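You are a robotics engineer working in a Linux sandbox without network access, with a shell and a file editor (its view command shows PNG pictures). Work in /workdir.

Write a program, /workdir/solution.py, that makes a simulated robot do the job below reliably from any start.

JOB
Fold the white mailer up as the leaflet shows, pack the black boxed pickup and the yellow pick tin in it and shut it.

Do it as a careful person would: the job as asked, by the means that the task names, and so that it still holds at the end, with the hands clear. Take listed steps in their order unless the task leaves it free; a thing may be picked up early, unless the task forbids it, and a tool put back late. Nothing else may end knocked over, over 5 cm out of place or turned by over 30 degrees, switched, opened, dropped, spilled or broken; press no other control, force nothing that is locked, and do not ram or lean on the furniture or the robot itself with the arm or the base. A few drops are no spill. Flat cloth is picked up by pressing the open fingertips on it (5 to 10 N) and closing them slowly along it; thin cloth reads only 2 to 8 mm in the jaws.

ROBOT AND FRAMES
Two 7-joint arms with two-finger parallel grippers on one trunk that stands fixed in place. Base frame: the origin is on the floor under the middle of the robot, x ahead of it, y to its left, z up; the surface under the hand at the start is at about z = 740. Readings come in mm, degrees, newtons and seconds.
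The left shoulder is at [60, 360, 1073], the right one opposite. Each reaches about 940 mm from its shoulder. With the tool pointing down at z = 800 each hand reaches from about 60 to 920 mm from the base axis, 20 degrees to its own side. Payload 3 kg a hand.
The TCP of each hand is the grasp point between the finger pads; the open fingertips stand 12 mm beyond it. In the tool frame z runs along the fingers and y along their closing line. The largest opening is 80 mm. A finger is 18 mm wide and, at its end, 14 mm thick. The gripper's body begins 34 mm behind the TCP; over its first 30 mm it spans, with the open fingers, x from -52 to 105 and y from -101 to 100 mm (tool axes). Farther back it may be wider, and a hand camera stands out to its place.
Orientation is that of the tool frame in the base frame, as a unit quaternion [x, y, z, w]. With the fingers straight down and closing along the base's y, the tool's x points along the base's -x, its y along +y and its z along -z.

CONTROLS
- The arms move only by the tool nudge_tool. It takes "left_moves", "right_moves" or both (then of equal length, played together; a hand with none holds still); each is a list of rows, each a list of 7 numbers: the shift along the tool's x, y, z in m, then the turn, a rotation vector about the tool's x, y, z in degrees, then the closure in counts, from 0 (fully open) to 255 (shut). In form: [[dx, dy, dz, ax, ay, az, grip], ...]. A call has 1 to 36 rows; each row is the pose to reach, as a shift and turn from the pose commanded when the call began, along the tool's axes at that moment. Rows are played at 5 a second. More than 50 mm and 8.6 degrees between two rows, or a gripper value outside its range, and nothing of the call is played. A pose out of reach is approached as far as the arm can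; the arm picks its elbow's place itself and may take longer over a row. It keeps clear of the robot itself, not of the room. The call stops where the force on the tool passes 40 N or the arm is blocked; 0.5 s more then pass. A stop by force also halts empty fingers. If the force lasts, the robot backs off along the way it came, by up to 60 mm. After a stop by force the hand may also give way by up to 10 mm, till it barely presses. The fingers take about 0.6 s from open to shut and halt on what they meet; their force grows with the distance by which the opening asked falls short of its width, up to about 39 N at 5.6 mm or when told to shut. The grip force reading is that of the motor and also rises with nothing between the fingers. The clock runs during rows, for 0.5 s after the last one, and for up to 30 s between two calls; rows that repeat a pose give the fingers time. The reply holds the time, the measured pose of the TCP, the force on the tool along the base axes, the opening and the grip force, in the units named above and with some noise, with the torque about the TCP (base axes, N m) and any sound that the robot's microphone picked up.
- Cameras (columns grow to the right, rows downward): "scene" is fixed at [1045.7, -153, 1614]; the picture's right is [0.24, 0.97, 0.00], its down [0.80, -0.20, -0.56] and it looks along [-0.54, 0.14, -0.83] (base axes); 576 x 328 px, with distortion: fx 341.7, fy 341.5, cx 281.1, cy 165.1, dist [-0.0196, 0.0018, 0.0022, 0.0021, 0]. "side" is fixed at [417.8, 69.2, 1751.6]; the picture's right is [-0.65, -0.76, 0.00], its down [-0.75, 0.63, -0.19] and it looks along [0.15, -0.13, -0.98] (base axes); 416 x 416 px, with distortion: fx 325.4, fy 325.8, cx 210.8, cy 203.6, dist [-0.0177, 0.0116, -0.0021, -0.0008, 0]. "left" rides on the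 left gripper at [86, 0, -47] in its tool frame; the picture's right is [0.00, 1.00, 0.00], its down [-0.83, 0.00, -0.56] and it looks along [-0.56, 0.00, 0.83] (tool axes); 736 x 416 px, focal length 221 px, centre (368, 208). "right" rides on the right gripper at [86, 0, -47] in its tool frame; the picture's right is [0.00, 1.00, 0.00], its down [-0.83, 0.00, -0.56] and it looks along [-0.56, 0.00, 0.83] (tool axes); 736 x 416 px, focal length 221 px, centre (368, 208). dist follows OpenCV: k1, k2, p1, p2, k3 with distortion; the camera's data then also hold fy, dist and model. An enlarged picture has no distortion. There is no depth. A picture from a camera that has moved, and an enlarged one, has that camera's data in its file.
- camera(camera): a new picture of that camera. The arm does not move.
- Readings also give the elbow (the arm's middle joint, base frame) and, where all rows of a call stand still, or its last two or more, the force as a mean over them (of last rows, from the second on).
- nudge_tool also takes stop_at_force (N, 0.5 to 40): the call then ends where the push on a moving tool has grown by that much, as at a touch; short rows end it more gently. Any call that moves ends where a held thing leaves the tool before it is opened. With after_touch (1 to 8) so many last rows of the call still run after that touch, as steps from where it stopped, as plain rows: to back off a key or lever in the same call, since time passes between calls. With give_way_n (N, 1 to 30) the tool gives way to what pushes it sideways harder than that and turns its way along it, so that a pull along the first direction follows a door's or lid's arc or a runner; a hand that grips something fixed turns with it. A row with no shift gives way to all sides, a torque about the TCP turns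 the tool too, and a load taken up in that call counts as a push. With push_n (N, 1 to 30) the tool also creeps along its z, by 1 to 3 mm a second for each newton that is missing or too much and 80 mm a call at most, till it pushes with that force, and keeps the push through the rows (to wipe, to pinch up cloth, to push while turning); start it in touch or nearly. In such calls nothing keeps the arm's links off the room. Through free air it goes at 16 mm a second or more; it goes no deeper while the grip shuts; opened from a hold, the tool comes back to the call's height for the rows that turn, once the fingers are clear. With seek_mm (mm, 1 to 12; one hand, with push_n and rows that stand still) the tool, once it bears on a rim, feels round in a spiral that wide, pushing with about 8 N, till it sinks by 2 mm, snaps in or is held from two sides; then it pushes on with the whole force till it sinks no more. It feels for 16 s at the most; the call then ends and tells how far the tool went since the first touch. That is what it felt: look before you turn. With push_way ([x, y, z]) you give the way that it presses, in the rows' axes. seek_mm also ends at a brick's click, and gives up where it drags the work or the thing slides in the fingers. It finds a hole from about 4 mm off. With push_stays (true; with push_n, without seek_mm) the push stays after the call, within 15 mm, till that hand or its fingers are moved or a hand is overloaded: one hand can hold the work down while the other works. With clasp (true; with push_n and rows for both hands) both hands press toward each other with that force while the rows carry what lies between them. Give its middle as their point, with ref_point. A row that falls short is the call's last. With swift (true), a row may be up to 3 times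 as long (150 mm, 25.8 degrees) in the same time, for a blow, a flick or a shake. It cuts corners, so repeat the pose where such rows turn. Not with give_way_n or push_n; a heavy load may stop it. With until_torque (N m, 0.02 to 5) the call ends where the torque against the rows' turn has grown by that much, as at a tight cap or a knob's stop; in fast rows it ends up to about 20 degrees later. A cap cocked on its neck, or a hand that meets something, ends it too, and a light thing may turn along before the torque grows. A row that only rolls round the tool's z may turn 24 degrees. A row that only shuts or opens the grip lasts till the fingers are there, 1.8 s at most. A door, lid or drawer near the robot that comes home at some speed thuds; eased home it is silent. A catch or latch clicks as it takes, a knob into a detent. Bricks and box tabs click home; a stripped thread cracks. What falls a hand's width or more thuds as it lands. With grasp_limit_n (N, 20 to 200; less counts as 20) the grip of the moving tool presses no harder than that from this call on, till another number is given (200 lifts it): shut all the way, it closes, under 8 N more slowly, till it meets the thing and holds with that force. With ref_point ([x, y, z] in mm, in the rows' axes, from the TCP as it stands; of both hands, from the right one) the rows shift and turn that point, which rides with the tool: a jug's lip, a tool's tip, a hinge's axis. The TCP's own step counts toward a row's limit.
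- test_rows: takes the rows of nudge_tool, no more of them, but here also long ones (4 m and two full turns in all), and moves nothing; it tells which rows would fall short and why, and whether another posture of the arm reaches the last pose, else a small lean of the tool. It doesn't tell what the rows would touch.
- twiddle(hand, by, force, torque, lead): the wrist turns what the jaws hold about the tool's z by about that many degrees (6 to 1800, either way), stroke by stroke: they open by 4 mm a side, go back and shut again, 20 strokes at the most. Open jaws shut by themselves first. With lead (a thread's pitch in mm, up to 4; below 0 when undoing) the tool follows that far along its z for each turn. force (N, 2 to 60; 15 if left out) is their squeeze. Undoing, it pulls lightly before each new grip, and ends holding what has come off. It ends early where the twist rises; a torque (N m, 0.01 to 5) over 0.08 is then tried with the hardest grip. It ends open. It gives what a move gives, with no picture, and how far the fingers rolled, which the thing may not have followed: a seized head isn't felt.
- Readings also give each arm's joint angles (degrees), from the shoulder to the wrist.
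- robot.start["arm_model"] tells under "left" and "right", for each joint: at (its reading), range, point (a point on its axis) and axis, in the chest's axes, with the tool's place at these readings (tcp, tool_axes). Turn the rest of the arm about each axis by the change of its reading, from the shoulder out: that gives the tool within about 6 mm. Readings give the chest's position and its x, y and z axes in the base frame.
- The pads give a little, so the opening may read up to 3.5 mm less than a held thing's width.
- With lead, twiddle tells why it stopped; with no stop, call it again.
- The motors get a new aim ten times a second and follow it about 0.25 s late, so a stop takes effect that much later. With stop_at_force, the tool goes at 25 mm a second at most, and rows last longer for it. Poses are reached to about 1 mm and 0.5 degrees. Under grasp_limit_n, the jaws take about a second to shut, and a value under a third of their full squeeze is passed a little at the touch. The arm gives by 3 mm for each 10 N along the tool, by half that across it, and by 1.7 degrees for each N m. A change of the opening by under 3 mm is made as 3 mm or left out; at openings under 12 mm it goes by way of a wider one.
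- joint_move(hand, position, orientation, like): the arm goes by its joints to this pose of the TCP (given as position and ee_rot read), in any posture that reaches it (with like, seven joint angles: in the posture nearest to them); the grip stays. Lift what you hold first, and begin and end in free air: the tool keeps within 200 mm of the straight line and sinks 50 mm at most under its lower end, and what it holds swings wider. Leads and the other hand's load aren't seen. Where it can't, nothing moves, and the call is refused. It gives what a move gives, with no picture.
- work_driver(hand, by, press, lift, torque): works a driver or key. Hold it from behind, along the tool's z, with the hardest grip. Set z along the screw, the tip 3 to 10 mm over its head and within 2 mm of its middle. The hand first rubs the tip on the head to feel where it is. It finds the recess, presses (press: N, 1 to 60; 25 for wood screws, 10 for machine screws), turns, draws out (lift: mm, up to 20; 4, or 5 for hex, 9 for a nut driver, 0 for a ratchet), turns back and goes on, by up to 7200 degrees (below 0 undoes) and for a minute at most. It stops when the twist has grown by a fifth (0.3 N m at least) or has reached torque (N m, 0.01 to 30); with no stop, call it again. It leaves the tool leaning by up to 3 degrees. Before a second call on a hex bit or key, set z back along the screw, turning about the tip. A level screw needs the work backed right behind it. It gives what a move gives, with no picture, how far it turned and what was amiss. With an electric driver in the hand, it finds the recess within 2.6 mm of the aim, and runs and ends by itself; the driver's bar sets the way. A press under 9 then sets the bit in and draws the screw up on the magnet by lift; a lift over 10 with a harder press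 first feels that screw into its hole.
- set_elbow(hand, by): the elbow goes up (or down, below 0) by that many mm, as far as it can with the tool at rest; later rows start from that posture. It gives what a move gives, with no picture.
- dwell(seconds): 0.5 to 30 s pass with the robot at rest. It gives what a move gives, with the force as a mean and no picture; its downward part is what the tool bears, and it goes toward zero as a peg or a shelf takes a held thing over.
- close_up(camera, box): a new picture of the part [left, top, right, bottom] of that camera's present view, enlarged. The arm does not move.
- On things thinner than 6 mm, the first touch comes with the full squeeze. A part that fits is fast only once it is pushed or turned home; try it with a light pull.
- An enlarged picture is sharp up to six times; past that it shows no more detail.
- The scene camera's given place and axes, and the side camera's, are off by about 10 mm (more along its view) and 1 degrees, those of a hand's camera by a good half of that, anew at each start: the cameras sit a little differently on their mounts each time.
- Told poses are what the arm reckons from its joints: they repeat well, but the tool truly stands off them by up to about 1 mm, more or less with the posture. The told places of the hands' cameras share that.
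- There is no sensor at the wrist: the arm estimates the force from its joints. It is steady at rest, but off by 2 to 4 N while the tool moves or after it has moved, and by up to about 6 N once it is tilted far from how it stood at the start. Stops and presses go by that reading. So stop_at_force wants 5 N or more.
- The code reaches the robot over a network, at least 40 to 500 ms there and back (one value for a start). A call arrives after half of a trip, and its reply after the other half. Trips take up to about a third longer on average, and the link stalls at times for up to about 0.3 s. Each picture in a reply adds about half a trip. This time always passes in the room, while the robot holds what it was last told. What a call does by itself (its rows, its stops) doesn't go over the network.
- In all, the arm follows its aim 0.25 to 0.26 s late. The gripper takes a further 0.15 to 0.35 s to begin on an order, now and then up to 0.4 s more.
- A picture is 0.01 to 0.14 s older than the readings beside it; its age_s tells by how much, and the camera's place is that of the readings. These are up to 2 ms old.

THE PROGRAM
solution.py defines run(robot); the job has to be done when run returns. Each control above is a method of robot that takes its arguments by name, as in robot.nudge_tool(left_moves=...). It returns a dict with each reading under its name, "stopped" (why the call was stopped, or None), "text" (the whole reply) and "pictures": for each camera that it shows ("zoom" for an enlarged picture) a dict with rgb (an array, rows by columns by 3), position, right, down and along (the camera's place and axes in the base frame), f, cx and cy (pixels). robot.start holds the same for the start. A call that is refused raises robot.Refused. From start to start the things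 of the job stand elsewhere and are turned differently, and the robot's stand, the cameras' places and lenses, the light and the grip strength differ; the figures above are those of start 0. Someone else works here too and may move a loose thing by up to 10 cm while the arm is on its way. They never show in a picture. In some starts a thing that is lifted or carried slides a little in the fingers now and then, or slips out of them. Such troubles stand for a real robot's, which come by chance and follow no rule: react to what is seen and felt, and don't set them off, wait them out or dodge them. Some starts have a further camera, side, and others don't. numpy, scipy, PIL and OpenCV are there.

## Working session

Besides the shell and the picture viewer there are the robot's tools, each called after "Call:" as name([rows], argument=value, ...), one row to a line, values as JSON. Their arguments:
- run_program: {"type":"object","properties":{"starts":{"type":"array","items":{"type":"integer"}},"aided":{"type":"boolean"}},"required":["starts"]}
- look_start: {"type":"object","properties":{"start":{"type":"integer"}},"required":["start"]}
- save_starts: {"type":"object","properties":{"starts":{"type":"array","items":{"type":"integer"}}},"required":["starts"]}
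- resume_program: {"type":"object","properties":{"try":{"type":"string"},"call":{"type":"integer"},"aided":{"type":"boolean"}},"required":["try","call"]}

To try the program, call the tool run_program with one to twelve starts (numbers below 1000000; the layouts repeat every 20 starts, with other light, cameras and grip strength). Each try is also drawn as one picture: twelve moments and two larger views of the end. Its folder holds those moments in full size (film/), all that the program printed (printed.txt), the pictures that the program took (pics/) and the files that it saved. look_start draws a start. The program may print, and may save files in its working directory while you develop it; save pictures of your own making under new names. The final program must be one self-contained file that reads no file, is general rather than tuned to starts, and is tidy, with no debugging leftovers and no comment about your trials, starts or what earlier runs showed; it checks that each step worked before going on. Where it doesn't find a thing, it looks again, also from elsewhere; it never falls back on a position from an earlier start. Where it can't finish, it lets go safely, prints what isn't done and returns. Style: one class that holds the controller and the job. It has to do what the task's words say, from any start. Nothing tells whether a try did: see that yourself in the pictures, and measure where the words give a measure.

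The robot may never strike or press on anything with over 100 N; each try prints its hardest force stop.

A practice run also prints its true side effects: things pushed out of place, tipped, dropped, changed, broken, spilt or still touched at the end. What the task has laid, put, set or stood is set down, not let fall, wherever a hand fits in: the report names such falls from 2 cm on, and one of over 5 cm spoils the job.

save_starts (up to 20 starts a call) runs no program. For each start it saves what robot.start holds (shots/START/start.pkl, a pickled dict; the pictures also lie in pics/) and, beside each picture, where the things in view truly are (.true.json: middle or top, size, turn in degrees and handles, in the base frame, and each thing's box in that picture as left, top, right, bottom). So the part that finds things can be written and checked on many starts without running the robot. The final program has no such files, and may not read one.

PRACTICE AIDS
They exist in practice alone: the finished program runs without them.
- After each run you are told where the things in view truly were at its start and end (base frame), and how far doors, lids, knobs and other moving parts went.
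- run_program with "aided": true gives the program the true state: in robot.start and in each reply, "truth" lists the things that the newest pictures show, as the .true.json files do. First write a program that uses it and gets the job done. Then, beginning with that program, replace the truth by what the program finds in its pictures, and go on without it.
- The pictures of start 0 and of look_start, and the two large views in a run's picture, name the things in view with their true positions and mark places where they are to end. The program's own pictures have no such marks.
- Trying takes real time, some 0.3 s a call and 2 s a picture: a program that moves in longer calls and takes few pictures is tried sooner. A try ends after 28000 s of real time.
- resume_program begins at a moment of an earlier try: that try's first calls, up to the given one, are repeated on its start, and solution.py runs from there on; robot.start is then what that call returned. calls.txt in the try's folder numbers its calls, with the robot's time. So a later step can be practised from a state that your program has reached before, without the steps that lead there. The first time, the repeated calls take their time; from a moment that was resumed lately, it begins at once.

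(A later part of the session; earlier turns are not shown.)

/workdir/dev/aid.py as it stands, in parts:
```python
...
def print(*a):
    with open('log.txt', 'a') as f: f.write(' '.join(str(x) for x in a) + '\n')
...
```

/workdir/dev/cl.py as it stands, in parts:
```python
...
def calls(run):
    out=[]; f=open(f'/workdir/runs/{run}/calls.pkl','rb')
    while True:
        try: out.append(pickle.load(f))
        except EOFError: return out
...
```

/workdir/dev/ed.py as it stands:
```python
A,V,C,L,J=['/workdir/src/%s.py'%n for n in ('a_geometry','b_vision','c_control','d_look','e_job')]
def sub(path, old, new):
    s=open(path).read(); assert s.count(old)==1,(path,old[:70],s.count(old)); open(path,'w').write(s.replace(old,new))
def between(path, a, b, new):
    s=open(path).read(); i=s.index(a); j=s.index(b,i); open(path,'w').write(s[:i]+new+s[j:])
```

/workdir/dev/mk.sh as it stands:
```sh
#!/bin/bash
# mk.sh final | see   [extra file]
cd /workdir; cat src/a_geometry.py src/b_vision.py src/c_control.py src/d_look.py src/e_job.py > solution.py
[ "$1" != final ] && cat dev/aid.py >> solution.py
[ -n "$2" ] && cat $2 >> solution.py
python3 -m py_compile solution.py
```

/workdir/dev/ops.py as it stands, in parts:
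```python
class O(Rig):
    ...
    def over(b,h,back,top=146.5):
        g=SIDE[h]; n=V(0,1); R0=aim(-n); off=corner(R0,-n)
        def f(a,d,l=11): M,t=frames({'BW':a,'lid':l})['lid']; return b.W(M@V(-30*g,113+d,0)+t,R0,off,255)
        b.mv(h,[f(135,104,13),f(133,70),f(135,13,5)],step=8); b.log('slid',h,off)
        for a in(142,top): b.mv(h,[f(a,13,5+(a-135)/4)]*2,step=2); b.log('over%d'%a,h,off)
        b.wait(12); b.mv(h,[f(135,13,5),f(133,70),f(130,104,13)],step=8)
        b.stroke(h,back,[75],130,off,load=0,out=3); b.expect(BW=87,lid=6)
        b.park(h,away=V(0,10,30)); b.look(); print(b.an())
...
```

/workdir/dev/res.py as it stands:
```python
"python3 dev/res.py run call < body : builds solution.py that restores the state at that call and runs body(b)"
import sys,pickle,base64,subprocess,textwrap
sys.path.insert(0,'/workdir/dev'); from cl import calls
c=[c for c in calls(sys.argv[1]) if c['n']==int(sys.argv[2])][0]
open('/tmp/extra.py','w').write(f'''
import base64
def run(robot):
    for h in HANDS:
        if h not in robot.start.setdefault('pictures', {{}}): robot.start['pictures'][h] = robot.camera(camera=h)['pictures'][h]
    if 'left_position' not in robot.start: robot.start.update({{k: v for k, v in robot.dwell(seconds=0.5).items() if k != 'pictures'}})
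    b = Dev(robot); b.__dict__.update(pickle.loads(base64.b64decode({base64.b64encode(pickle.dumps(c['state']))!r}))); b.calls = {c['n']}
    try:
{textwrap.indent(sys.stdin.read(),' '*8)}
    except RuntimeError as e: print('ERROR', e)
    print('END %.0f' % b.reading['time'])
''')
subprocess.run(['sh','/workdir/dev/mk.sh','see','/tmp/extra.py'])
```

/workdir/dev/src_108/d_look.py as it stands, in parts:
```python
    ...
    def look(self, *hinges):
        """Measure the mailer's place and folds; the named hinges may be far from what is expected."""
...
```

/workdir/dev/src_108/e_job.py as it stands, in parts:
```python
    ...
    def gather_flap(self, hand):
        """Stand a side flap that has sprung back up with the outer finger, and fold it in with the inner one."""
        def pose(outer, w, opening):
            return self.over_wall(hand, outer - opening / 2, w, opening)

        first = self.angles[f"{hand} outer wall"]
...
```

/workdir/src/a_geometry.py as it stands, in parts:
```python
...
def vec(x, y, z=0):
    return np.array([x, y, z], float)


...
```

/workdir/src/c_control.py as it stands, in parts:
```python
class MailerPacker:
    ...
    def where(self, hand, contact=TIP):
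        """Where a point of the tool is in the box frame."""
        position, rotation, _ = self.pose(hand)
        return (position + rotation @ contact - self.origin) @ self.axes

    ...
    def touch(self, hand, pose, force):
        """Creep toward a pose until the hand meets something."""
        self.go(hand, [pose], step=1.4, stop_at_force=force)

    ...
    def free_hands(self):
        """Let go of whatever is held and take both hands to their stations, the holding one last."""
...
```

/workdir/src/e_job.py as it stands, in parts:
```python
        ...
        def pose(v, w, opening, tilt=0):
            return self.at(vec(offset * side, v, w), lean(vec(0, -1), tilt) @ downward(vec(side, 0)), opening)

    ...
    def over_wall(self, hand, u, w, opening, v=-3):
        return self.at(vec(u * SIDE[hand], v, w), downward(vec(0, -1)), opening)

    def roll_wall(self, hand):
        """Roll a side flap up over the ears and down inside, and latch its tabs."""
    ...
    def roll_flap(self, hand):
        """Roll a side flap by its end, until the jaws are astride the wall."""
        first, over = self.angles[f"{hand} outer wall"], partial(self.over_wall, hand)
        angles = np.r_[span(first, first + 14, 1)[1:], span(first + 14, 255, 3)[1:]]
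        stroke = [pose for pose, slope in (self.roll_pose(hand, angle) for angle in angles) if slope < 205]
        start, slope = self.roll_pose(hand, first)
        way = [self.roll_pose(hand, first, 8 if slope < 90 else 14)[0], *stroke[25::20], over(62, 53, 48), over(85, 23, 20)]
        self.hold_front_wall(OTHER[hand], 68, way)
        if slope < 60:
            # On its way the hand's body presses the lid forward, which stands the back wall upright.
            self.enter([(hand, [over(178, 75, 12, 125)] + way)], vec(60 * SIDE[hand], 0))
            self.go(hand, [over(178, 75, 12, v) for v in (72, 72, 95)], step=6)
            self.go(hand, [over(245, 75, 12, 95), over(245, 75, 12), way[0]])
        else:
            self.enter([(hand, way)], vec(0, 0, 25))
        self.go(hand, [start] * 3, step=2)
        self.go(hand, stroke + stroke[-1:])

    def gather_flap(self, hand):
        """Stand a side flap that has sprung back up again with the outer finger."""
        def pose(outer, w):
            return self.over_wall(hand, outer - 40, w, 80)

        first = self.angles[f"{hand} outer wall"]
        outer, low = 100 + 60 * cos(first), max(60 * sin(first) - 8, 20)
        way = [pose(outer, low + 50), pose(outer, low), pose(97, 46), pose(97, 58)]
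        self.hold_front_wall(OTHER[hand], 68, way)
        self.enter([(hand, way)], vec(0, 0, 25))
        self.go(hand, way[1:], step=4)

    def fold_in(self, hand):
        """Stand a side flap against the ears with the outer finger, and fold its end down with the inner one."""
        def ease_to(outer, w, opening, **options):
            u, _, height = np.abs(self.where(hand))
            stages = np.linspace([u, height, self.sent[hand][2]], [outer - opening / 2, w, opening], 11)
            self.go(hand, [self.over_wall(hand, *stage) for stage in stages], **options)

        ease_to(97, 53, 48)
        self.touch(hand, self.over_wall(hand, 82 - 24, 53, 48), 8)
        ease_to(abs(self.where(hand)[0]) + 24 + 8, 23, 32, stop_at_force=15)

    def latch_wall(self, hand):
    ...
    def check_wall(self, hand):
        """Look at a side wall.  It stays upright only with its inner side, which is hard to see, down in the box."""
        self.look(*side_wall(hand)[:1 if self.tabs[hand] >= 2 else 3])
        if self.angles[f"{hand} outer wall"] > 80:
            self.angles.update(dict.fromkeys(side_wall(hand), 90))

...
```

Call:
resume_program(try="108_start105", call=428, aided=true)

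```text
start 105: the program ran to its end; ended at 1221 s after 19 calls; force stops 0; side effects: mailer front is still touched; mailer flap is still touched; picture: runs/110_start105/film.png
truly, at the start (base frame, mm): white mailer middle [566.0, 23.0, 741.0], turned -38.0 degrees; black boxed pickup middle [580.0, 334.0, 749.0], turned 82.0 degrees; white mailer inside top [568.0, 26.0, 743.0], turned -38.0 degrees; yellow pick tin middle [566.0, -330.0, 748.0], turned -74.0 degrees; white mailer left back ear middle [530.0, 155.0, 741.0], turned to 0.0 degrees (shut 90.0, open 0.0); white mailer left lid wing middle [590.0, 214.0, 741.0], turned to 0.0 degrees (shut 90.0, open 0.0); white mailer left inner wall middle [421.0, 136.0, 741.0], turned to 0.0 degrees (shut 90.0, open 0.0); white mailer left wall top middle [447.0, 116.0, 741.0], turned to 0.0 degrees (shut 90.0, open 0.0); white mailer left outer wall middle [472.0, 96.0, 741.0], turned to -0.0 degrees (shut 90.0, open 0.0); white mailer right front ear middle [601.0, -109.0, 741.0], turned to -0.0 degrees (shut 90.0, open 0.0); white mailer back wall middle [617.0, 89.0, 741.0], turned to -0.0 degrees (shut 90.0, open 0.0); white mailer lid middle [667.0, 154.0, 741.0], turned to -0.0 degrees (shut 90.0, open 0.0); white mailer right inner wall middle [710.0, -90.0, 741.0], turned to 0.0 degrees (shut 90.0, open 0.0); white mailer tuck flap middle [715.0, 215.0, 741.0], turned to -0.0 degrees (shut 90.0, open 0.0); white mailer right wall top middle [685.0, -70.0, 741.0], turned to 0.0 degrees (shut 90.0, open 0.0); white mailer left front ear middle [429.0, 25.0, 741.0], turned to -0.0 degrees (shut 90.0, open 0.0)
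truly, at the end (base frame, mm): white mailer middle [466.0, -36.0, 741.0], turned -87.0 degrees; black boxed pickup middle [580.0, 334.0, 749.0], turned 82.0 degrees; white mailer inside top [470.0, -35.0, 743.0], turned -87.0 degrees; yellow pick tin middle [566.0, -330.0, 748.0], turned -74.0 degrees; white mailer left front ear middle [431.0, 48.0, 770.0], turned to 89.5 degrees (shut 90.0, open 0.0); white mailer right front ear middle [441.0, -123.0, 770.0], turned to 88.6 degrees (shut 90.0, open 0.0); white mailer right back ear middle [503.0, -122.0, 771.0], turned to 82.9 degrees (shut 90.0, open 0.0); white mailer left inner wall middle [462.0, 46.0, 772.0], turned to 91.3 degrees (shut 90.0, open 0.0); white mailer left wall top middle [461.0, 49.0, 801.0], turned to 88.0 degrees (shut 90.0, open 0.0); white mailer left outer wall middle [461.0, 53.0, 771.0], turned to 89.5 degrees (shut 90.0, open 0.0); white mailer front wall middle [413.0, -39.0, 771.0], turned to 90.3 degrees (shut 90.0, open 0.0); white mailer right outer wall middle [473.0, -153.0, 742.0], turned to 0.3 degrees (shut 90.0, open 0.0); white mailer right lid wing middle [528.0, -131.0, 853.0], turned to 0.4 degrees (shut 90.0, open 0.0); white mailer left back ear middle [493.0, 51.0, 771.0], turned to 89.4 degrees (shut 90.0, open 0.0); white mailer right wall top middle [475.0, -186.0, 742.0], turned to -1.3 degrees (shut 90.0, open 0.0); white mailer back wall middle [522.0, -32.0, 771.0], turned to 87.6 degrees (shut 90.0, open 0.0)
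truly, parts that move: white mailer left back ear turns from 90 (shut) to 0 (open) degrees: 0 at the start, 0 to 89.5 on the way, 89.4 at the end; white mailer left lid wing turns from 90 (shut) to 0 (open) degrees: 0 at the start, 0 to 0.3 on the way, 0.3 at the end; white mailer left inner wall turns from 90 (shut) to 0 (open) degrees: 0 at the start, 0 to 91.3 on the way, 91.3 at the end; white mailer left wall top turns from 90 (shut) to 0 (open) degrees: 0 at the start, 0 to 88 on the way, 88 at the end; white mailer left outer wall turns from 90 (shut) to 0 (open) degrees: -0 at the start, -0 to 89.5 on the way, 89.5 at the end; white mailer right front ear turns from 90 (shut) to 0 (open) degrees: -0 at the start, -0 to 88.6 on the way, 88.6 at the end; white mailer back wall turns from 90 (shut) to 0 (open) degrees: -0 at the start, -0 to 88.1 on the way, 87.6 at the end; white mailer lid turns from 90 (shut) to 0 (open) degrees: -0 at the start, -0 to 7.9 on the way, 7.9 at the end
```

```bash
cd /workdir && export PYTHONPATH=dev:$PYTHONPATH; cat runs/110_start105/log.txt; python3 dev/bx.py 110_start105 0 999 ROW RWT RIW | cut -c1-150
```

```text
  >1 467,-37,-87 FW=90 BW=87 lid=9 TF=21 LFE=89 LBE=80 LOW=89 LWT=90 LIW=89 RFE=91 RBE=85 RIW=12 q0.91 ERR [27.7 -1.9] 3.1 LBE:89!
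#432 roll_wall right
ERROR the hands would meet
END 1221
433 joint l [-293.  166.  122.] w22 F-1 469,-36,-87 RIW=12 
434 nudge l [-68. -54.  75.] w36 F-1 469,-36,-87 
435 nudge l [-68. -55.  36.] w36 F-0 469,-36,-87 
436 nudge l [-68. -55.  36.] w3 F-0 465,-36,-87 
437 nudge l [-68. -55.  36.] w3 F11 465,-36,-87 
438 joint r [307. 136. 108.] w30 F0 466,-36,-87 
439 nudge r [178. 125.  76.] w12 F-0 466,-36,-87 RIW=12 
440 nudge r [178.  94.  75.] w12 F1 466,-37,-87 RIW=12 RWT=-1 
441 nudge r [234.  -3.   3.] w12 F2 466,-37,-87 RIW=12 RWT=-1 ROW=0 
442 nudge r [226.  -3.   2.] w12 F1 466,-37,-87 RIW=12 RWT=-1 ROW=0 
443 nudge r [134.  -3. 101.] w51 F-0 466,-37,-87 RWT=-1 ROW=0 RIW=12 
444 nudge r [89. -3. 51.] w78 F2 466,-36,-87 ROW=0 RWT=-1 RIW=12 
445 nudge r [89. -3. 51.] w78 F2 466,-36,-87 ROW=0 RWT=-1 RIW=12 
446 nudge r [73. -4. 53.] w48 F0 466,-36,-87 ROW=0 RWT=-1 
```

```bash
cd /workdir && export PYTHONPATH=dev:$PYTHONPATH; python3 - <<'E'
from ed import *
sub(J,'over(62, 53, 48)','over(68, 53, 36)')
sub(J,'''        def pose(outer, w):
            return self.over_wall(hand, outer - 40, w, 80)
''','''        def pose(outer, w, opening):
            return self.over_wall(hand, outer - opening / 2, w, opening)
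''')
sub(J,'way = [pose(outer, low + 50), pose(outer, low), pose(97, 46), pose(97, 58)]','way = [pose(outer, low + 50, 80), pose(outer, low, 80), pose(107, 46, 72), pose(97, 58, 62)]')
sub(J,'''        ease_to(97, 53, 48)
        self.touch(hand, self.over_wall(hand, 82 - 24, 53, 48), 8)
        ease_to(abs(self.where(hand)[0]) + 24 + 8, 23, 32, stop_at_force=15)
''','''        ease_to(97, 53, 36)
        self.touch(hand, self.over_wall(hand, 83 - 18, 53, 36), 8)
        ease_to(abs(self.where(hand)[0]) + 18 + 8, 23, 32, stop_at_force=15)
''')
E
python3 dev/res.py 108_start105 429 <<'E'
b.look(); b.origin = b.origin + vec(0, -3.5)
b.roll_wall('right'); b.free_hands(); b.check_wall('right')
E
```

```text
(no output)
```

Call:
resume_program(try="108_start105", call=428, aided=true)

```text
start 105: the program ran to its end; ended at 1216 s after 17 calls; force stops 1, the hardest at 45 N; side effects: mailer front is still touched; mailer right dust is still touched; mailer right inner is still touched; picture: runs/111_start105/film.png
truly, at the start (base frame, mm): white mailer middle [566.0, 23.0, 741.0], turned -38.0 degrees; black boxed pickup middle [580.0, 334.0, 749.0], turned 82.0 degrees; white mailer inside top [568.0, 26.0, 743.0], turned -38.0 degrees; yellow pick tin middle [566.0, -330.0, 748.0], turned -74.0 degrees; white mailer left back ear middle [530.0, 155.0, 741.0], turned to 0.0 degrees (shut 90.0, open 0.0); white mailer left lid wing middle [590.0, 214.0, 741.0], turned to 0.0 degrees (shut 90.0, open 0.0); white mailer left inner wall middle [421.0, 136.0, 741.0], turned to 0.0 degrees (shut 90.0, open 0.0); white mailer left wall top middle [447.0, 116.0, 741.0], turned to 0.0 degrees (shut 90.0, open 0.0); white mailer left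 outer wall middle [472.0, 96.0, 741.0], turned to -0.0 degrees (shut 90.0, open 0.0); white mailer right front ear middle [601.0, -109.0, 741.0], turned to -0.0 degrees (shut 90.0, open 0.0); white mailer back wall middle [617.0, 89.0, 741.0], turned to -0.0 degrees (shut 90.0, open 0.0); white mailer lid middle [667.0, 154.0, 741.0], turned to -0.0 degrees (shut 90.0, open 0.0); white mailer right inner wall middle [710.0, -90.0, 741.0], turned to 0.0 degrees (shut 90.0, open 0.0); white mailer tuck flap middle [715.0, 215.0, 741.0], turned to -0.0 degrees (shut 90.0, open 0.0); white mailer right wall top middle [685.0, -70.0, 741.0], turned to 0.0 degrees (shut 90.0, open 0.0); white mailer left front ear middle [429.0, 25.0, 741.0], turned to -0.0 degrees (shut 90.0, open 0.0)
truly, at the end (base frame, mm): white mailer middle [467.0, -36.0, 742.0], turned -87.0 degrees; black boxed pickup middle [580.0, 334.0, 749.0], turned 82.0 degrees; white mailer inside top [471.0, -36.0, 743.0], turned -87.0 degrees; yellow pick tin middle [566.0, -330.0, 748.0], turned -74.0 degrees; white mailer left front ear middle [432.0, 47.0, 770.0], turned to 89.5 degrees (shut 90.0, open 0.0); white mailer right inner wall middle [471.0, -116.0, 817.0], turned to 72.3 degrees (shut 90.0, open 0.0); white mailer right wall top middle [473.0, -142.0, 801.0], turned to 10.2 degrees (shut 90.0, open 0.0); white mailer right lid wing middle [523.0, -131.0, 853.0], turned to 1.1 degrees (shut 90.0, open 0.0); white mailer left inner wall middle [462.0, 45.0, 772.0], turned to 91.3 degrees (shut 90.0, open 0.0); white mailer left wall top middle [462.0, 49.0, 801.0], turned to 88.0 degrees (shut 90.0, open 0.0); white mailer left outer wall middle [462.0, 52.0, 771.0], turned to 89.5 degrees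 (shut 90.0, open 0.0); white mailer front wall middle [413.0, -39.0, 771.0], turned to 90.2 degrees (shut 90.0, open 0.0); white mailer right outer wall middle [472.0, -133.0, 770.0], turned to 72.5 degrees (shut 90.0, open 0.0); white mailer right back ear middle [503.0, -120.0, 771.0], turned to 87.3 degrees (shut 90.0, open 0.0); white mailer right front ear middle [441.0, -123.0, 770.0], turned to 88.6 degrees (shut 90.0, open 0.0); white mailer left back ear middle [493.0, 51.0, 771.0], turned to 89.4 degrees (shut 90.0, open 0.0)
truly, parts that move: white mailer left back ear turns from 90 (shut) to 0 (open) degrees: 0 at the start, 0 to 89.5 on the way, 89.4 at the end; white mailer left lid wing turns from 90 (shut) to 0 (open) degrees: 0 at the start, 0 to 0.3 on the way, 0.3 at the end; white mailer left inner wall turns from 90 (shut) to 0 (open) degrees: 0 at the start, 0 to 91.3 on the way, 91.3 at the end; white mailer left wall top turns from 90 (shut) to 0 (open) degrees: 0 at the start, 0 to 88 on the way, 88 at the end; white mailer left outer wall turns from 90 (shut) to 0 (open) degrees: -0 at the start, -0 to 89.5 on the way, 89.5 at the end; white mailer right front ear turns from 90 (shut) to 0 (open) degrees: -0 at the start, -0 to 88.6 on the way, 88.6 at the end; white mailer back wall turns from 90 (shut) to 0 (open) degrees: -0 at the start, -0 to 88 on the way, 88 at the end; white mailer lid turns from 90 (shut) to 0 (open) degrees: -0 at the start, -0 to 7.8 on the way, 7.8 at the end
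```

```bash
cd /workdir && export PYTHONPATH=dev:$PYTHONPATH; cat runs/111_start105/log.txt; python3 dev/cl.py 111_start105 441 470 right ROW RWT RIW | cut -c1-150; python3 dev/bx.py 111_start105 440 999 | cut -c1-60
```

```text
  >1 467,-37,-87 FW=90 BW=87 lid=9 TF=21 LFE=89 LBE=80 LOW=89 LWT=90 LIW=89 RFE=91 RBE=85 RIW=12 q0.91 ERR [27.8 -1.8] 3.1 LBE:89!
#432 roll_wall right
  STOP 444 row 26 (right hand):  45 N (
ERROR stopped in row 26 (right hand): the force on the tool passed its limit at 45 N (the readings are from after the stop); the commanded pose is now the measured one
END 1216
441 nudge r p [235.   -2.7   1.7] F [1.8 0.2 1.8] w11.9 g0.1 ROW=0.4 RWT=-1.4 RIW=12.4 
442 nudge r p [227.1  -3.2   2. ] F [2.6 0.5 0.3] w11.7 g0.0 ROW=0.2 RWT=-1.4 RIW=12.8 
443 nudge r p [133.8  -2.7 102. ] F [ 2.8 -0.   1.1] w50.7 g0.0 ROW=54.4 RWT=14.1 RIW=54.1 
444 nudge r p [106.1   4.7  88.3] F [2.7 1.2 6.4] w77.9 g0.1 ROW=72.4 RWT=10.3 RIW=72.3 STOP
440 nudge r [178.  95.  75.] w12 F1 466,-37,-87 
441 nudge r [235.  -3.   2.] w12 F2 466,-37,-87 
442 nudge r [227.  -3.   2.] w12 F0 466,-37,-87 
443 nudge r [134.  -3. 102.] w51 F1 466,-37,-87 
444 nudge r [106.   5.  88.] w78 F6 467,-36,-87 stopped in r
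```

```bash
cd /workdir && export PYTHONPATH=dev:$PYTHONPATH; python3 - <<'E'
import sys; sys.path.insert(0,'dev'); from cl import *
for run,ns in (('111_start105',(442,443,444)),('110_start105',(443,444)),('108_start105',(439,440))):
  for c in calls(run):
    if c['n'] in ns:
        r=c['reply']; print(run,c['n'],r['time'],r['right_joint angles'],r['left_joint angles'],r['right_force'],r['left_force'],r['right_ft_torque'])
        if r['stopped']: print(r['text'][:1500]); print([(t['name'],t.get('now')) for t in r['truth']])
E
ls runs/111_start105/film runs/111_start105/pics | tail -30
```

```text
111_start105 442 1201.3 [-29.0, 29.9, 31.2, 143.7, -56.6, 18.2, 51.4] [-10.2, 35.7, 47.3, 134.8, -55.2, 31.2, -5.5] [0.6, -2.6, 0.3] [-0.4, 1.4, 10.6] [0.42, 0.14, -0.1]
111_start105 443 1209.4 [-37.9, 16.6, 57.8, 145.8, -30.3, 28.3, 43.3] [-10.0, 35.6, 47.2, 134.9, -55.3, 31.2, -5.2] [0.1, -2.8, 1.1] [0.9, 2.7, 10.4] [0.4, 0.22, 0.14]
111_start105 444 1215.5 [-27.7, 19.3, 48.4, 145.0, -39.6, 20.7, 54.8] [-10.2, 35.6, 47.3, 134.8, -54.9, 31.4, -5.5] [1.3, -2.6, 6.4] [1.7, 1.4, -0.9] [0.47, -0.03, 0.09]
time: 1215.5
left_position: [410.0, 25.6, 787.5]
left_ee_rot: [0.69, 0.724, -0.001, -0.001]
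left_force: [1.7, 1.4, -0.9]
left_ft_torque: [-0.14, 0.14, 0.25]
left_width: 2.9
left_grip_force: 25.6
left_joint angles: [-10.2, 35.6, 47.3, 134.8, -54.9, 31.4, -5.5]
left_elbow: [297.1, 340.8, 1297.9]
right_position: [475.5, -146.8, 839.8]
right_ee_rot: [-0.005, 0.999, 0.025, 0.043]
right_force: [1.3, -2.6, 6.4]
right_ft_torque: [0.47, -0.03, 0.09]
right_width: 77.9
right_grip_force: 0.1
right_joint angles: [-27.7, 19.3, 48.4, 145.0, -39.6, 20.7, 54.8]
right_elbow: [227.0, -377.9, 1353.1]
right joints allow a turn about the tool's z of: [120.0, -280.0]
chest position: [0.2, 0.1, 1073.0]
chest axes: [[1.0, 0.0001, -0.0001], [-0.0001, 1.0, -0.0001], [0.0001, 0.0001, 1.0]]
stops so far: 1, the hardest at 45 N
stopped in row 26 (right hand): the force on the tool passed its limit at 45 N (the readings are from after the stop); the commanded pose is now the measured one
[('white mailer', None), ('black boxed pickup', None), ('white mailer inside', None), ('yellow pick tin', None), ('white mailer left front ear', 89.5), ('white mailer right inner wall', 72.3), ('white mailer right wall top', 10.3), ('white mailer right lid wing', 0.8), ('white mailer left inner wall', 91.3), ('white mailer left wall top', 88.0), ('white mailer left outer wall', 89.5), ('white mailer front wall', 90.2), ('white mailer right outer wall', 72.4), ('white mailer right back ear', 87.3), ('white mailer right front ear', 88.6), ('white mailer left back ear', 89.4)]
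110_start105 443 1209.2 [-38.4, 16.7, 58.1, 145.7, -30.7, 29.0, 43.6] [-10.2, 36.0, 47.6, 134.5, -55.0, 31.7, -5.4] [0.1, -1.7, -0.1] [0.3, 2.4, 8.0] [0.34, 0.26, 0.08]
110_start105 444 1217.2 [-21.5, 27.6, 44.2, 139.8, -45.3, 26.9, 58.7] [-10.0, 35.8, 47.4, 134.6, -55.0, 31.5, -5.1] [0.5, -2.0, 1.8] [-1.1, 3.2, 9.0] [0.52, 0.04, 0.1]
108_start105 439 1207.3 [-37.2, 16.9, 57.5, 145.4, -30.7, 28.8, 44.0] [-0.5, 30.0, 37.9, 136.5, -45.0, 25.7, -11.6] [0.8, -3.9, 1.4] [-0.4, 1.1, 9.3] [0.41, 0.11, -0.12]
108_start105 440 1215.3 [-19.5, 27.2, 43.1, 139.5, -43.7, 26.6, 58.1] [-0.3, 29.9, 37.7, 136.6, -45.0, 25.5, -11.6] [0.0, -1.7, 4.4] [-1.1, 2.0, 12.1] [0.48, 0.14, 0.18]
runs/111_start105/film:
00_1169s.png
01_1169s.png
02_1169s.png
03_1169s.png
04_1169s.png
05_1169s.png
06_1171s.png
07_1171s.png
08_1171s.png
09_1171s.png
10_1216s.png
11_1216s.png

runs/111_start105/pics:
485_scene.json
485_scene.png
486_left.json
486_left.png
487_right.json
487_right.png
488_zoom.json
488_zoom.png
489_zoom.json
489_zoom.png
490_scene.json
490_scene.png
```

View /workdir/runs/111_start105/film.png

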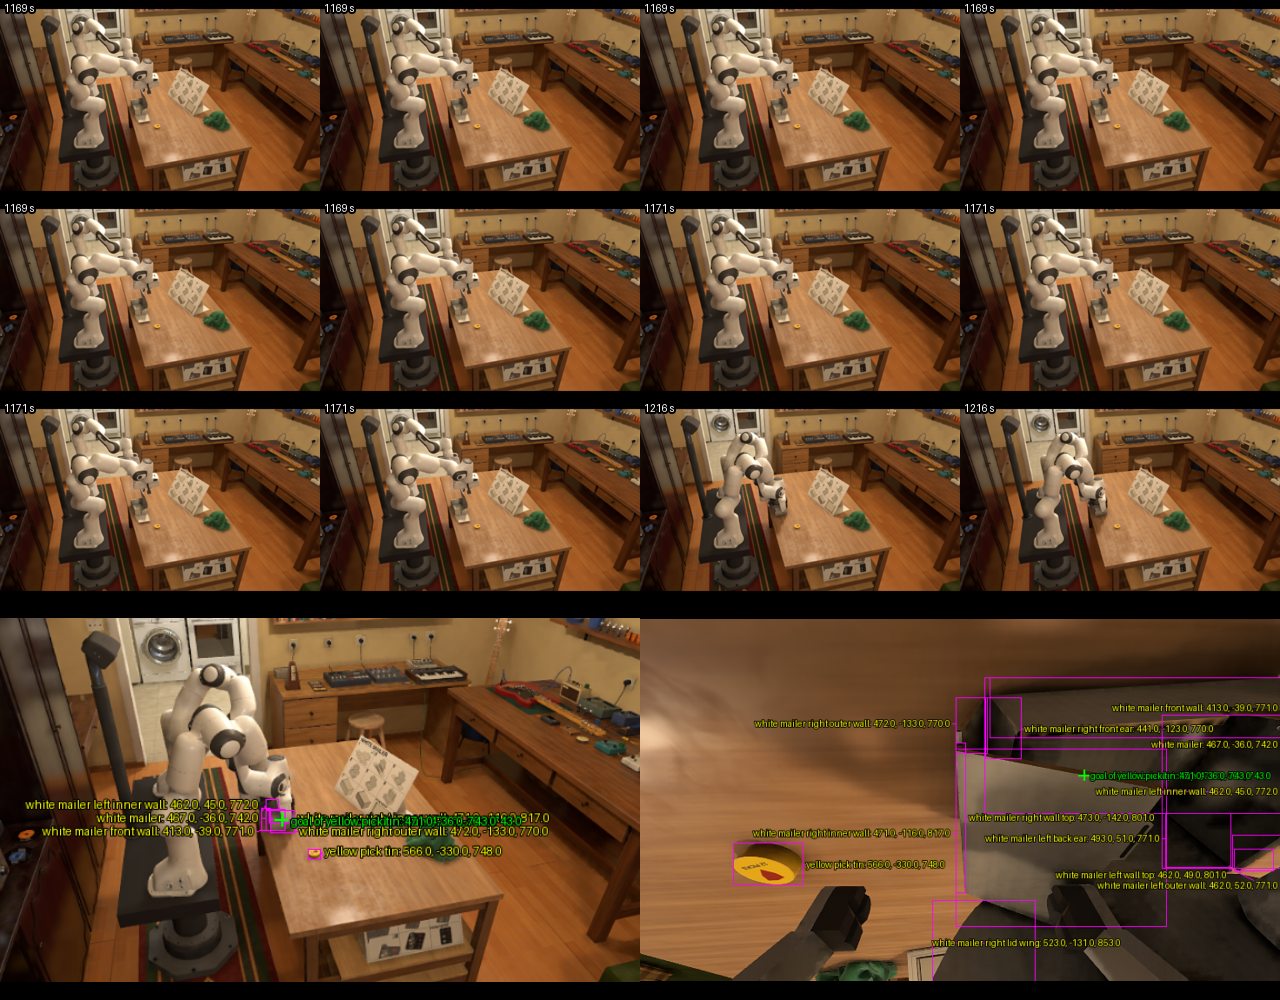

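```bash
cd /workdir && export PYTHONPATH=dev:$PYTHONPATH; python3 dev/bx.py 108_start105 126 204 FW TF lid BW | sed 's/lid\[.*//' | cut -c1-110 | awk 'NR%1==0' | grep -v joint | head -60; cat dev/vp.py | head -20
```

```text
128 nudge l [-22. -69.  13.] w78 F-1 479,-20,-90 FW=0 BW=-0 
129 nudge l [-22. -69.   4.] w78 F0 479,-20,-90 FW=-0 BW=-0 stopped in row 9 (left hand): the force on the too
130 nudge l [-22. -69.   4.] w78 F14 480,-20,-90 FW=-0 BW=-0 
132 nudge r [ 20. 281.   2.] w0 F1 480,-20,-90 FW=-0 TF=17 lid=0 BW=-0 
133 nudge r [ 21. 277.   5.] w0 F2 479,-21,-90 FW=-0 TF=21 lid=0 BW=-0 
134 nudge r [ 20. 181. 200.] w0 F0 475,-21,-90 FW=22 TF=24 lid=13 BW=16 
135 nudge r [ 20.  96. 262.] w0 F0 465,-21,-90 FW=43 TF=22 lid=11 BW=17 
137 nudge r [ 20. 257. 100.] w0 F2 479,-21,-90 FW=13 TF=19 lid=2 BW=6 
138 nudge r [ 20. 276.  89.] w0 F1 479,-21,-90 FW=13 TF=17 lid=1 BW=5 
139 nudge r [300. 140. 108.] w0 F1 479,-21,-90 FW=13 BW=5 
140 nudge l [-22. -69.  12.] w78 F-3 479,-20,-90 FW=18 BW=4 
141 nudge l [-300.  143.  108.] w78 F-1 479,-20,-90 
150 nudge l [-195.    0.   15.] w0 F1 479,-20,-90 FW=18 BW=4 lid=0 TF=17 
151 nudge l [-196.    0.    7.] w0 F2 479,-20,-90 FW=18 BW=4 lid=0 TF=17 
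153 nudge r [173.   5.  15.] w0 F1 479,-20,-90 
154 nudge r [174.   5.   7.] w0 F4 479,-20,-90 stopped in row 8 (right hand): the force on the tool changed by
155 nudge l [-196.   -0.    6.] w0 F4 r [174.   5.   6.] w0 F7 479,-20,-90 
156 nudge l [-195.   -1.    6.] w0 F6 r [174.   4.   6.] w0 F10 478,-21,-90 
157 nudge l [-193.   -2.    6.] w0 F6 r [176.   3.   6.] w0 F9 477,-22,-90 
158 nudge l [-191.   -5.    6.] w0 F7 r [178.   0.   6.] w0 F10 475,-24,-90 
159 nudge l [-189.   -7.    6.] w0 F7 r [179.  -2.   6.] w0 F10 472,-26,-90 
160 nudge l [-187.   -9.    6.] w0 F8 r [181.  -4.   6.] w0 F11 470,-27,-90 
161 nudge l [-186.  -11.    6.] w0 F8 r [183.  -6.   6.] w0 F10 469,-29,-90 
162 nudge l [-195.    0.   17.] w0 F-2 r [173.   5.  17.] w0 F0 467,-30,-90 FW=18 
163 nudge l [-195.    0.   31.] w0 F-1 467,-30,-90 FW=18 
164 nudge l [-301.  152.  119.] w0 F-1 467,-30,-90 FW=18 BW=4 lid=0 
165 nudge r [173.   5.  31.] w0 F-0 467,-30,-90 FW=18 BW=4 lid=0 
166 nudge r [299. 153. 120.] w0 F1 467,-30,-90 
175 nudge l [-188.    0.   13.] w68 F-1 467,-30,-90 FW=18 BW=4 lid=0 TF=17 
176 nudge l [-188.    0.    4.] w68 F2 467,-30,-90 FW=18 BW=4 lid=0 TF=17 
177 nudge l [-188.    0.    4.] w68 F16 467,-30,-90 FW=18 BW=4 lid=0 TF=17 
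179 nudge r [-30. 280.  10.] w0 F2 467,-30,-90 TF=17 lid=0 BW=4 FW=18 
180 nudge r [-27. 268.  14.] w0 F3 465,-30,-90 TF=38 lid=-0 BW=0 FW=18 
181 nudge r [-30. 201. 124.] w0 F0 465,-30,-90 TF=47 lid=19 BW=21 FW=18 
182 nudge r [-30. -60. 140.] w0 F4 465,-30,-90 TF=31 lid=22 FW=18 BW=112 
183 nudge r [ -30. -102.   87.] w0 F3 466,-30,-90 TF=28 lid=22 FW=18 BW=135 
184 nudge r [-30.  12.  53.] w0 F5 469,-30,-89 lid=14 BW=134 FW=18 TF=25 
185 nudge r [-30.   4.  44.] w0 F8 468,-30,-90 BW=142 lid=21 FW=18 TF=25 
187 nudge r [-30. -58. 111.] w0 F1 468,-30,-90 TF=25 lid=13 FW=18 BW=130 
188 nudge r [-29.  98. 187.] w0 F1 468,-30,-90 TF=25 lid=11 BW=87 FW=18 
189 nudge r [300. 150. 108.] w0 F2 468,-30,-90 BW=87 FW=18 lid=11 
190 nudge l [-188.   -1.   12.] w68 F-1 467,-30,-90 BW=87 FW=18 lid=11 
191 nudge l [-300.  151.  108.] w68 F-2 467,-30,-90 lid=11 
"overlay of the TRUE angles (pose fitted) or the fit: vp.py run:look[t] ..."
exec(open('dev/vl.py').read())
ims=[]
for a in sys.argv[1:]:
    run,n=a.split(':'); true=n.endswith('t'); d=load(f'runs/{run}/look{int(n.rstrip("t")):03d}.pkl'); b=packer(d)
    if true:
        c,yaw,A=d['true']; b.angles.update({k:A[k] for k in HINGES if k in d['fresh']}); b.origin,b.yaw=c,yaw
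        sp=np.r_[20,20,8,[0 if k in d['fresh'] else 10 for k in HINGES],np.zeros(12)]; b.adopt(d['views'],fit_edges(d['views'],b.state(),sp,(8,5,3)),0)
    else: b.fit(d['views'],d['hinges'])
    for v in d['views'][-2:]:
        p=project(v,card_points(b.angles,b.origin,b.axes)); x=int(np.clip((p[:,0].min()+p[:,0].max())*.75-200,0,1104-400)); ims.append(draw(b,v,1.5)[:,x:x+400])
    print(a,'q%.2f'%outline_support(d['views'],b.state()),{short(k):round(v) for k,v in b.angles.items() if abs(v)>2},'stale:',[short(k) for k in HINGES if k not in d['fresh']])
sheet(ims,'/tmp/a.png',min(4,len(ims)))
```

```bash
cd /workdir && export PYTHONPATH=dev:$PYTHONPATH; sh dev/mk.sh see; python3 dev/vp.py 108_start105:10 108_start105:11; cat src/b_vision.py
```

```text
108_start105:10 q0.99 {'FW': 26, 'TF': 24, 'LFE': 3, 'RFE': 3} stale: ['FW', 'BW', 'lid', 'TF']
108_start105:11 q0.84 {'FW': 18, 'TF': 39} stale: ['FW', 'BW', 'lid', 'TF']
# ---------------------------------------------------------------- pictures

CAMERA_AXES = np.array([[0, 1, 0], [-0.827, 0, -0.562], [-0.562, 0, 0.827]])
OUTLINES = [np.array([vec(u, v, CARD / 2) for u, v in panel[3]]) for panel in PANELS.values()]
PANEL_MAP = np.full((600, 600), 255, np.uint8)  # the flat mailer at 1 mm a cell, with its middle at 300
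for number, corners in enumerate(OUTLINES):
    cv2.fillPoly(PANEL_MAP, [np.round(corners[:, :2] + 300).astype(np.int32)], number)


def project(view, points):
    rays = (points - view["position"]) @ view["axes"].T
    return view["centre"] - 0.5 + view["f"] * rays[..., :2] / np.maximum(rays[..., 2:], 1)


def rays_through(view, pixels):
    return (pixels + 0.5 - view["centre"]) / view["f"] @ view["axes"][:2] + view["axes"][2]


def sample(image, pixels, outside=0.0):
    """An image's values at a table of pixels."""
    return cv2.remap(image, pixels.astype(np.float32), None, cv2.INTER_LINEAR, borderValue=outside)


def make_view(picture, hand, tool_axes, near, far):
    """A hand camera's data, and maps from 0 to 1 of what its picture shows.

    The fingers count as 0.5, and so does what is pale outside the free table from x = near to far.
    """
    view = {"hand": hand, "tool": tool_axes, "position": np.array(picture["position"], float), "f": picture["f"],
            "axes": np.array([picture[key] for key in ("right", "down", "along")], float),
            "centre": np.array([picture["cx"], picture["cy"]])}
    rgb = cv2.GaussianBlur(picture["rgb"].astype(np.float32), (0, 0), 0.7) + 4
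    red, green, blue = cv2.split(rgb)
    rays = rays_through(view, np.dstack(np.indices(red.shape)[::-1]))
    x = view["position"][0] + (view["position"][2] - TABLE) * rays[..., 0] / np.maximum(-rays[..., 2], 0.01)
    clear, hue = rays @ tool_axes @ vec(1, 0, 1.33) > 0, np.log(blue / red)
    wooden = clear & (hue > -1.25) & (hue < -0.72)
    wood = np.median(rgb[wooden], 0) if wooden.any() else vec(160, 108, 63)
    tint, light = (hue - np.log(wood[2] / wood[0])) / 0.4, red / wood[0]
    pale = np.clip(tint, 0, 1)
    yellow = np.clip(np.log(green / blue * wood[2] / wood[1]) / 0.4, 0, 1) * (green / wood[1] > 0.9 * light)
    dark = np.maximum(np.clip((0.45 - light) / 0.15, 0, 1), pale * np.clip((0.85 - light) / 0.2, 0, 1))
    label = np.clip((tint - 0.9) / 0.2, 0, 1) * cv2.dilate(dark, np.ones((13, 13)))
    card = np.minimum(pale * np.clip((light - 0.2) / 0.15, 0, 1), np.where((near < x) & (x < far - 10), 1, 0.5))
    maps = {"clear": np.ones_like(red), "light": light, "shade": -np.log(light) / 2, "card": card,
            TIN: yellow * (light > 0.3),
            PICKUP: cv2.morphologyEx(np.maximum(dark, label), cv2.MORPH_CLOSE, np.ones((5, 5)))}
    view.update({name: np.where(clear, image, 0.5).astype(np.float32) for name, image in maps.items()})
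    white = green + blue - red * np.float32((wood[1] + wood[2]) / wood[0])
    view["slope"] = np.dstack(np.gradient(white)[::-1]) * (4 / cv2.GaussianBlur(red, (0, 0), 4))[..., None]
    return view


def remount(view, error):
    """A view corrected for its camera's shift and turn on the mount."""
    tool = view["tool"]
    return {**view, "position": view["position"] + tool @ error[:3], "axes": view["axes"] @ turn(tool @ error[3:], 1).T}


def grid(centre, radius, step):
    line = np.arange(-(radius // step), radius // step + 1) * step
    return centre + np.array([vec(x, y) for x in line for y in line if np.hypot(x, y) <= radius])


def best_place(views, key, on, off, places, yaws):
    """(contrast, position, yaw) where a map is highest at the dots `on` and lowest at the dots `off`."""
    def mean(dots):
        return np.mean([sample(view[key], project(view, places[:, None] + dots), 0.5).mean(1) for view in views], 0)

    options = []
    for yaw in yaws:
        contrast = mean(on @ turn(UP, yaw).T) - mean(off @ turn(UP, yaw).T)
        options.append((contrast.max(), places[contrast.argmax()], yaw))
    return max(options, key=lambda option: option[0])


def silhouette(view, frames):
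    """The pixels that the mailer covers."""
    mask = np.zeros(view["card"].shape, np.uint8)
    for outline, rotation, shift in zip(OUTLINES, *frames):
        cv2.fillPoly(mask, [np.round(16 * project(view, outline @ rotation.T + shift)).astype(np.int32)], 1, shift=4)
    return mask > 0


def first_hits(view, frames, pixels):
    """The panel that each pixel shows and its depth, which is infinite beside the mailer."""
    start = np.einsum("pji,pj->pi", frames[0], view["position"] - frames[1])[:, None]
    ways = rays_through(view, pixels) @ frames[0]
    depth = (CARD * (start[..., 2] > CARD / 2) - start[..., 2]) / (ways[..., 2] + 1e-9)
    cells = np.clip(start[..., :2] + depth[..., None] * ways[..., :2] + 300.5, 0, 599).astype(int)
    depth[(PANEL_MAP[cells[..., 1], cells[..., 0]] != np.arange(len(PANELS))[:, None]) | (depth < 0)] = np.inf
    return depth.argmin(0), depth.min(0)


def edge_marks(view, frames, reach):
    """The card's edges that a view should show, and how much the picture looks like an edge across each.

    Gives their points on the flat mailer, their panels, pixels and outward normals, whether
    they are on the mailer's outline, and the likeness at whole pixels from -reach to reach.
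    """
    faces = frames[0][RIM_PANEL, :, 2]
    facing = np.sign(np.sum(faces * (view["position"] - place(frames, RIM, RIM_PANEL)), 1))
    points = RIM + facing[:, None] * UP * CARD / 2
    pixels, ahead = (project(view, place(frames, p, RIM_PANEL)) for p in (points, points + np.cross(UP, RIM_NORMAL)))
    along = unit(ahead - pixels + 1e-9)
    normals = along[:, ::-1] * [-1, 1] * facing[:, None]
    (own, depth), (other, beyond) = (first_hits(view, frames, pixels + shift * normals) for shift in (-2.5, 2.5))
    outline = np.isinf(beyond)
    behind = view["position"] + np.minimum(beyond, 1e4)[:, None] * rays_through(view, pixels + 2.5 * normals)
    step = np.abs(np.sum(faces * (behind - place(frames, points, RIM_PANEL)), 1)) > 8
    ridge = np.abs(np.sum(faces * frames[0][other, :, 2], 1)) < 0.7
    seen = ((own == RIM_PANEL) & np.isfinite(depth) & (outline | step | ridge)
            & (sample(view["clear"], pixels[None])[0] == 1))
    marks = [values[seen] for values in (points, RIM_PANEL, pixels, normals, outline)]
    if not seen.any():
        return *marks, np.zeros((0, 2 * reach + 1))
    across = pixels[seen, None] + np.arange(-reach, reach + 1)[:, None] * normals[seen, None]
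    slope = np.mean([sample(view["slope"], across + shift * along[seen, None]) for shift in (-2, 0, 2)], 0)
    fall = -np.sum(slope * normals[seen, None], 2)
    on_pale = ~outline[seen, None] | (sample(view["card"], across[:, -1:] + 2 * normals[seen, None]) > 0.25)
    return *marks, np.maximum(fall, -0.6 * fall * on_pale)


def mailer_scene(views, state):
    """The views and panel frames for a state: x, y, yaw, the hinges' angles and both cameras' mount errors."""
    mounts = dict(zip(HANDS, state[-12:].reshape(2, 6)))
    frames = stacked_frames(dict(zip(HINGES, state[3:])), vec(*state[:2], TABLE), turn(UP, state[2]))
    return [remount(view, mounts[view["hand"]]) for view in views], frames


def likeness(views, state):
    """How well a state explains the pictures, by the card's area and by its edges."""
    views, frames = mailer_scene(views, state)
    return sum((view["card"][silhouette(view, frames)] - 0.5).sum() * (340 / view["f"]) ** 2
               + 25 * (np.minimum(edge_marks(view, frames, 2)[-1].max(1) / 0.3, 1) - 0.45).sum() for view in views)


def scan_hinges(views, state, indices):
    """The state with these of its angles changed, by any amount, to suit the pictures."""
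    def best(candidates):
        return max(candidates, key=lambda c: likeness(views, c) - 1.5 * np.abs(c - state).sum())

    chosen = np.isin(np.arange(len(state)), indices)
    found = best([np.where(chosen, share * state, state) for share in np.arange(0, 1.15, 0.1)])
    for changes in (np.arange(-120, 121, 5), np.arange(-12, 13, 3)):
        for index in indices:
            low = -3 if "top" in HINGES[index - 3] else -25
            found = best([found + change * (np.arange(len(state)) == index) for change in changes
                          if change == 0 or low < found[index] + change < 125])
    return found


def fit_edges(views, state, spread, reaches):
    """Move a state, as far as its spread allows, until the model's edges lie on the pictures' edges."""
    free, prior = np.flatnonzero(spread), state
    for reach in reaches:
        seen, frames = mailer_scene(views, state)
        marks = [edge_marks(view, frames, reach) for view in seen]
        outline, profiles = (np.concatenate([mark[i] for mark in marks]) for i in (4, 5))
        offsets = np.arange(-reach, reach + 1)
        peaks = np.argmax(profiles * np.exp(-(offsets / reach) ** 2), 1)
        around = profiles ** 2 * (np.abs(offsets - offsets[peaks, None]) <= 1)
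        misses = around @ offsets / (around.sum(1) + 1e-9)
        trust = np.clip(np.sqrt(around.max(1)) / 0.3, 0, 1) ** 2 * np.where(outline, 0.4, 0.12)

        def shifts(change):
            seen, frames = mailer_scene(views, state + change)
            return np.concatenate([np.sum((project(view, place(frames, points, panels)) - pixels) * normals, 1)
                                   for view, (points, panels, pixels, normals, *_) in zip(seen, marks)])

        jacobian = np.column_stack([shifts(0.1 * change) / 0.1 for change in np.eye(len(state))[free]])
        step = np.zeros(len(free))
        for scale in np.geomspace(reach, max(0.8, reach / 6), 6):
            weights = trust / (1 + ((jacobian @ step - misses) / scale) ** 2) * min(1, 1.5 / scale) ** 2
            step = np.linalg.solve(jacobian.T * weights @ jacobian + np.diag(spread[free] ** -2.0),
                                   jacobian.T * weights @ misses + (prior - state)[free] / spread[free] ** 2)
        state = state + step @ np.eye(len(state))[free]
    return state


def search_mailer(views, state, radius, step, twists):
    """The state shifted and turned to where the mailer, folded as it is, best suits the pictures' colours."""
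    views, frames = mailer_scene(views, state)
    ring = RIM + 14 * RIM_NORMAL
    free = np.all([np.isinf(first_hits(view, frames, project(view, place(frames, ring, RIM_PANEL)))[1])
                   for view in views], 0)
    frames = mailer_scene([], np.r_[0, 0, 0, state[3:]])[1]
    on, off = place(frames, INNER, INNER_PANEL)[::5], place(frames, ring, RIM_PANEL)[free][::2]
    _, origin, yaw = best_place(views, "card", on, off, grid(vec(*state[:2]), radius, step), state[2] + twists)
    return np.r_[origin[:2], yaw, state[3:]]


def fit_mailer(views, state, hinges=(), calibrate=False):
    """The state that fits the pictures; the named hinges may be far from where it has them."""
    heights = place(mailer_scene([], state)[1], RIM, RIM_PANEL)[:, 2] - TABLE
    raised = [heights[RIM_PANEL == i].max() > 8 and "top" not in name for i, name in enumerate(HINGES, 1)]
    named = np.array([name in hinges for name in HINGES])
    spread = np.r_[20, 20, 8, np.where(named, 12, 6 * np.array(raised)),
                   calibrate * np.tile([4, 4, 6, 0.6, 0.6, 0.6], 2)]
    if not hinges:
        return fit_edges(views, state, spread, (16, 10, 6, 3, 3))
    state = fit_edges(views, state, spread * (np.arange(len(state)) < 3), (12, 6))
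    return fit_edges(views, scan_hinges(views, state, 3 + np.flatnonzero(named)), spread, (8, 5, 3, 3))


def outline_support(views, state):
    """The share of the mailer's outline that the worst of the views confirms."""
    views, frames = mailer_scene(views, state)
    marks = [edge_marks(view, frames, 2)[-2:] for view in views]
    return min(np.sum(profiles[outline].max(1) > 0.15) / max(outline.sum(), 30) for outline, profiles in marks)


def sharp_places(views, frames, places):
    """Which of some rows of places beside the mailer are in view, and which lie on a sharp edge across x in every view."""
    seen, smooth = [], []
    for view in views:
        covered = cv2.dilate(silhouette(view, frames).astype(np.uint8), np.ones((11, 11)))
        ends = [project(view, places + vec(shift, 0)) for shift in (-6, 6)]
        light, card = ([sample(view[key], pixels) for pixels in ends] for key in ("light", "card"))
        seen.append(np.all([sample(view["clear"] - covered, pixels) == 1 for pixels in ends], 0))
        smooth.append(seen[-1] & (np.abs(light[0] - light[1]) < 0.1 * (light[0] + light[1]))
                      & (np.abs(card[0] - card[1]) < 0.4))
    return np.any(seen, 0), np.any(seen, 0) & ~np.any(smooth, 0)


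def spot_item(view, name, places):
    """(contrast, position, yaw) of what looks most like an item, by its colour."""
    outline, top = item_outline(name), ITEM_SIZE[name][2] * UP
    on, off = np.vstack([0.8 * outline[::2], 0.5 * outline[::3]]) + top, outline + 14 * unit(outline) + top / 2
    return best_place([view], name, on, off, places, range(0, 180, 15) if name == PICKUP else [0])


def trace_item(view, name, position, yaw):
    """(position, yaw) of an item from its outline, near a rough place.  The pickup is darker than any shadow."""
    length, width, height = ITEM_SIZE[name]
    points = np.vstack([item_outline(name), item_outline(name) + height * UP])
    pixels = project(view, points @ turn(UP, yaw).T + position).astype(np.float32)
    hull = cv2.convexHull(pixels)
    rim = points[[cv2.pointPolygonTest(hull, pixel, True) < 0.3 for pixel in pixels.tolist()]]
    on, off = (np.vstack([rim * (1 + sense * margin * vec(2 / length, 2 / width)) for margin in (1, 3, 5)])
               for sense in (-1, 1))
    key, yaws = ("shade", yaw + np.arange(-21, 22, 1.5)) if name == PICKUP else (name, [0])
    return best_place([view], key, on, off, grid(position, 32, 1), yaws)[1:]
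```

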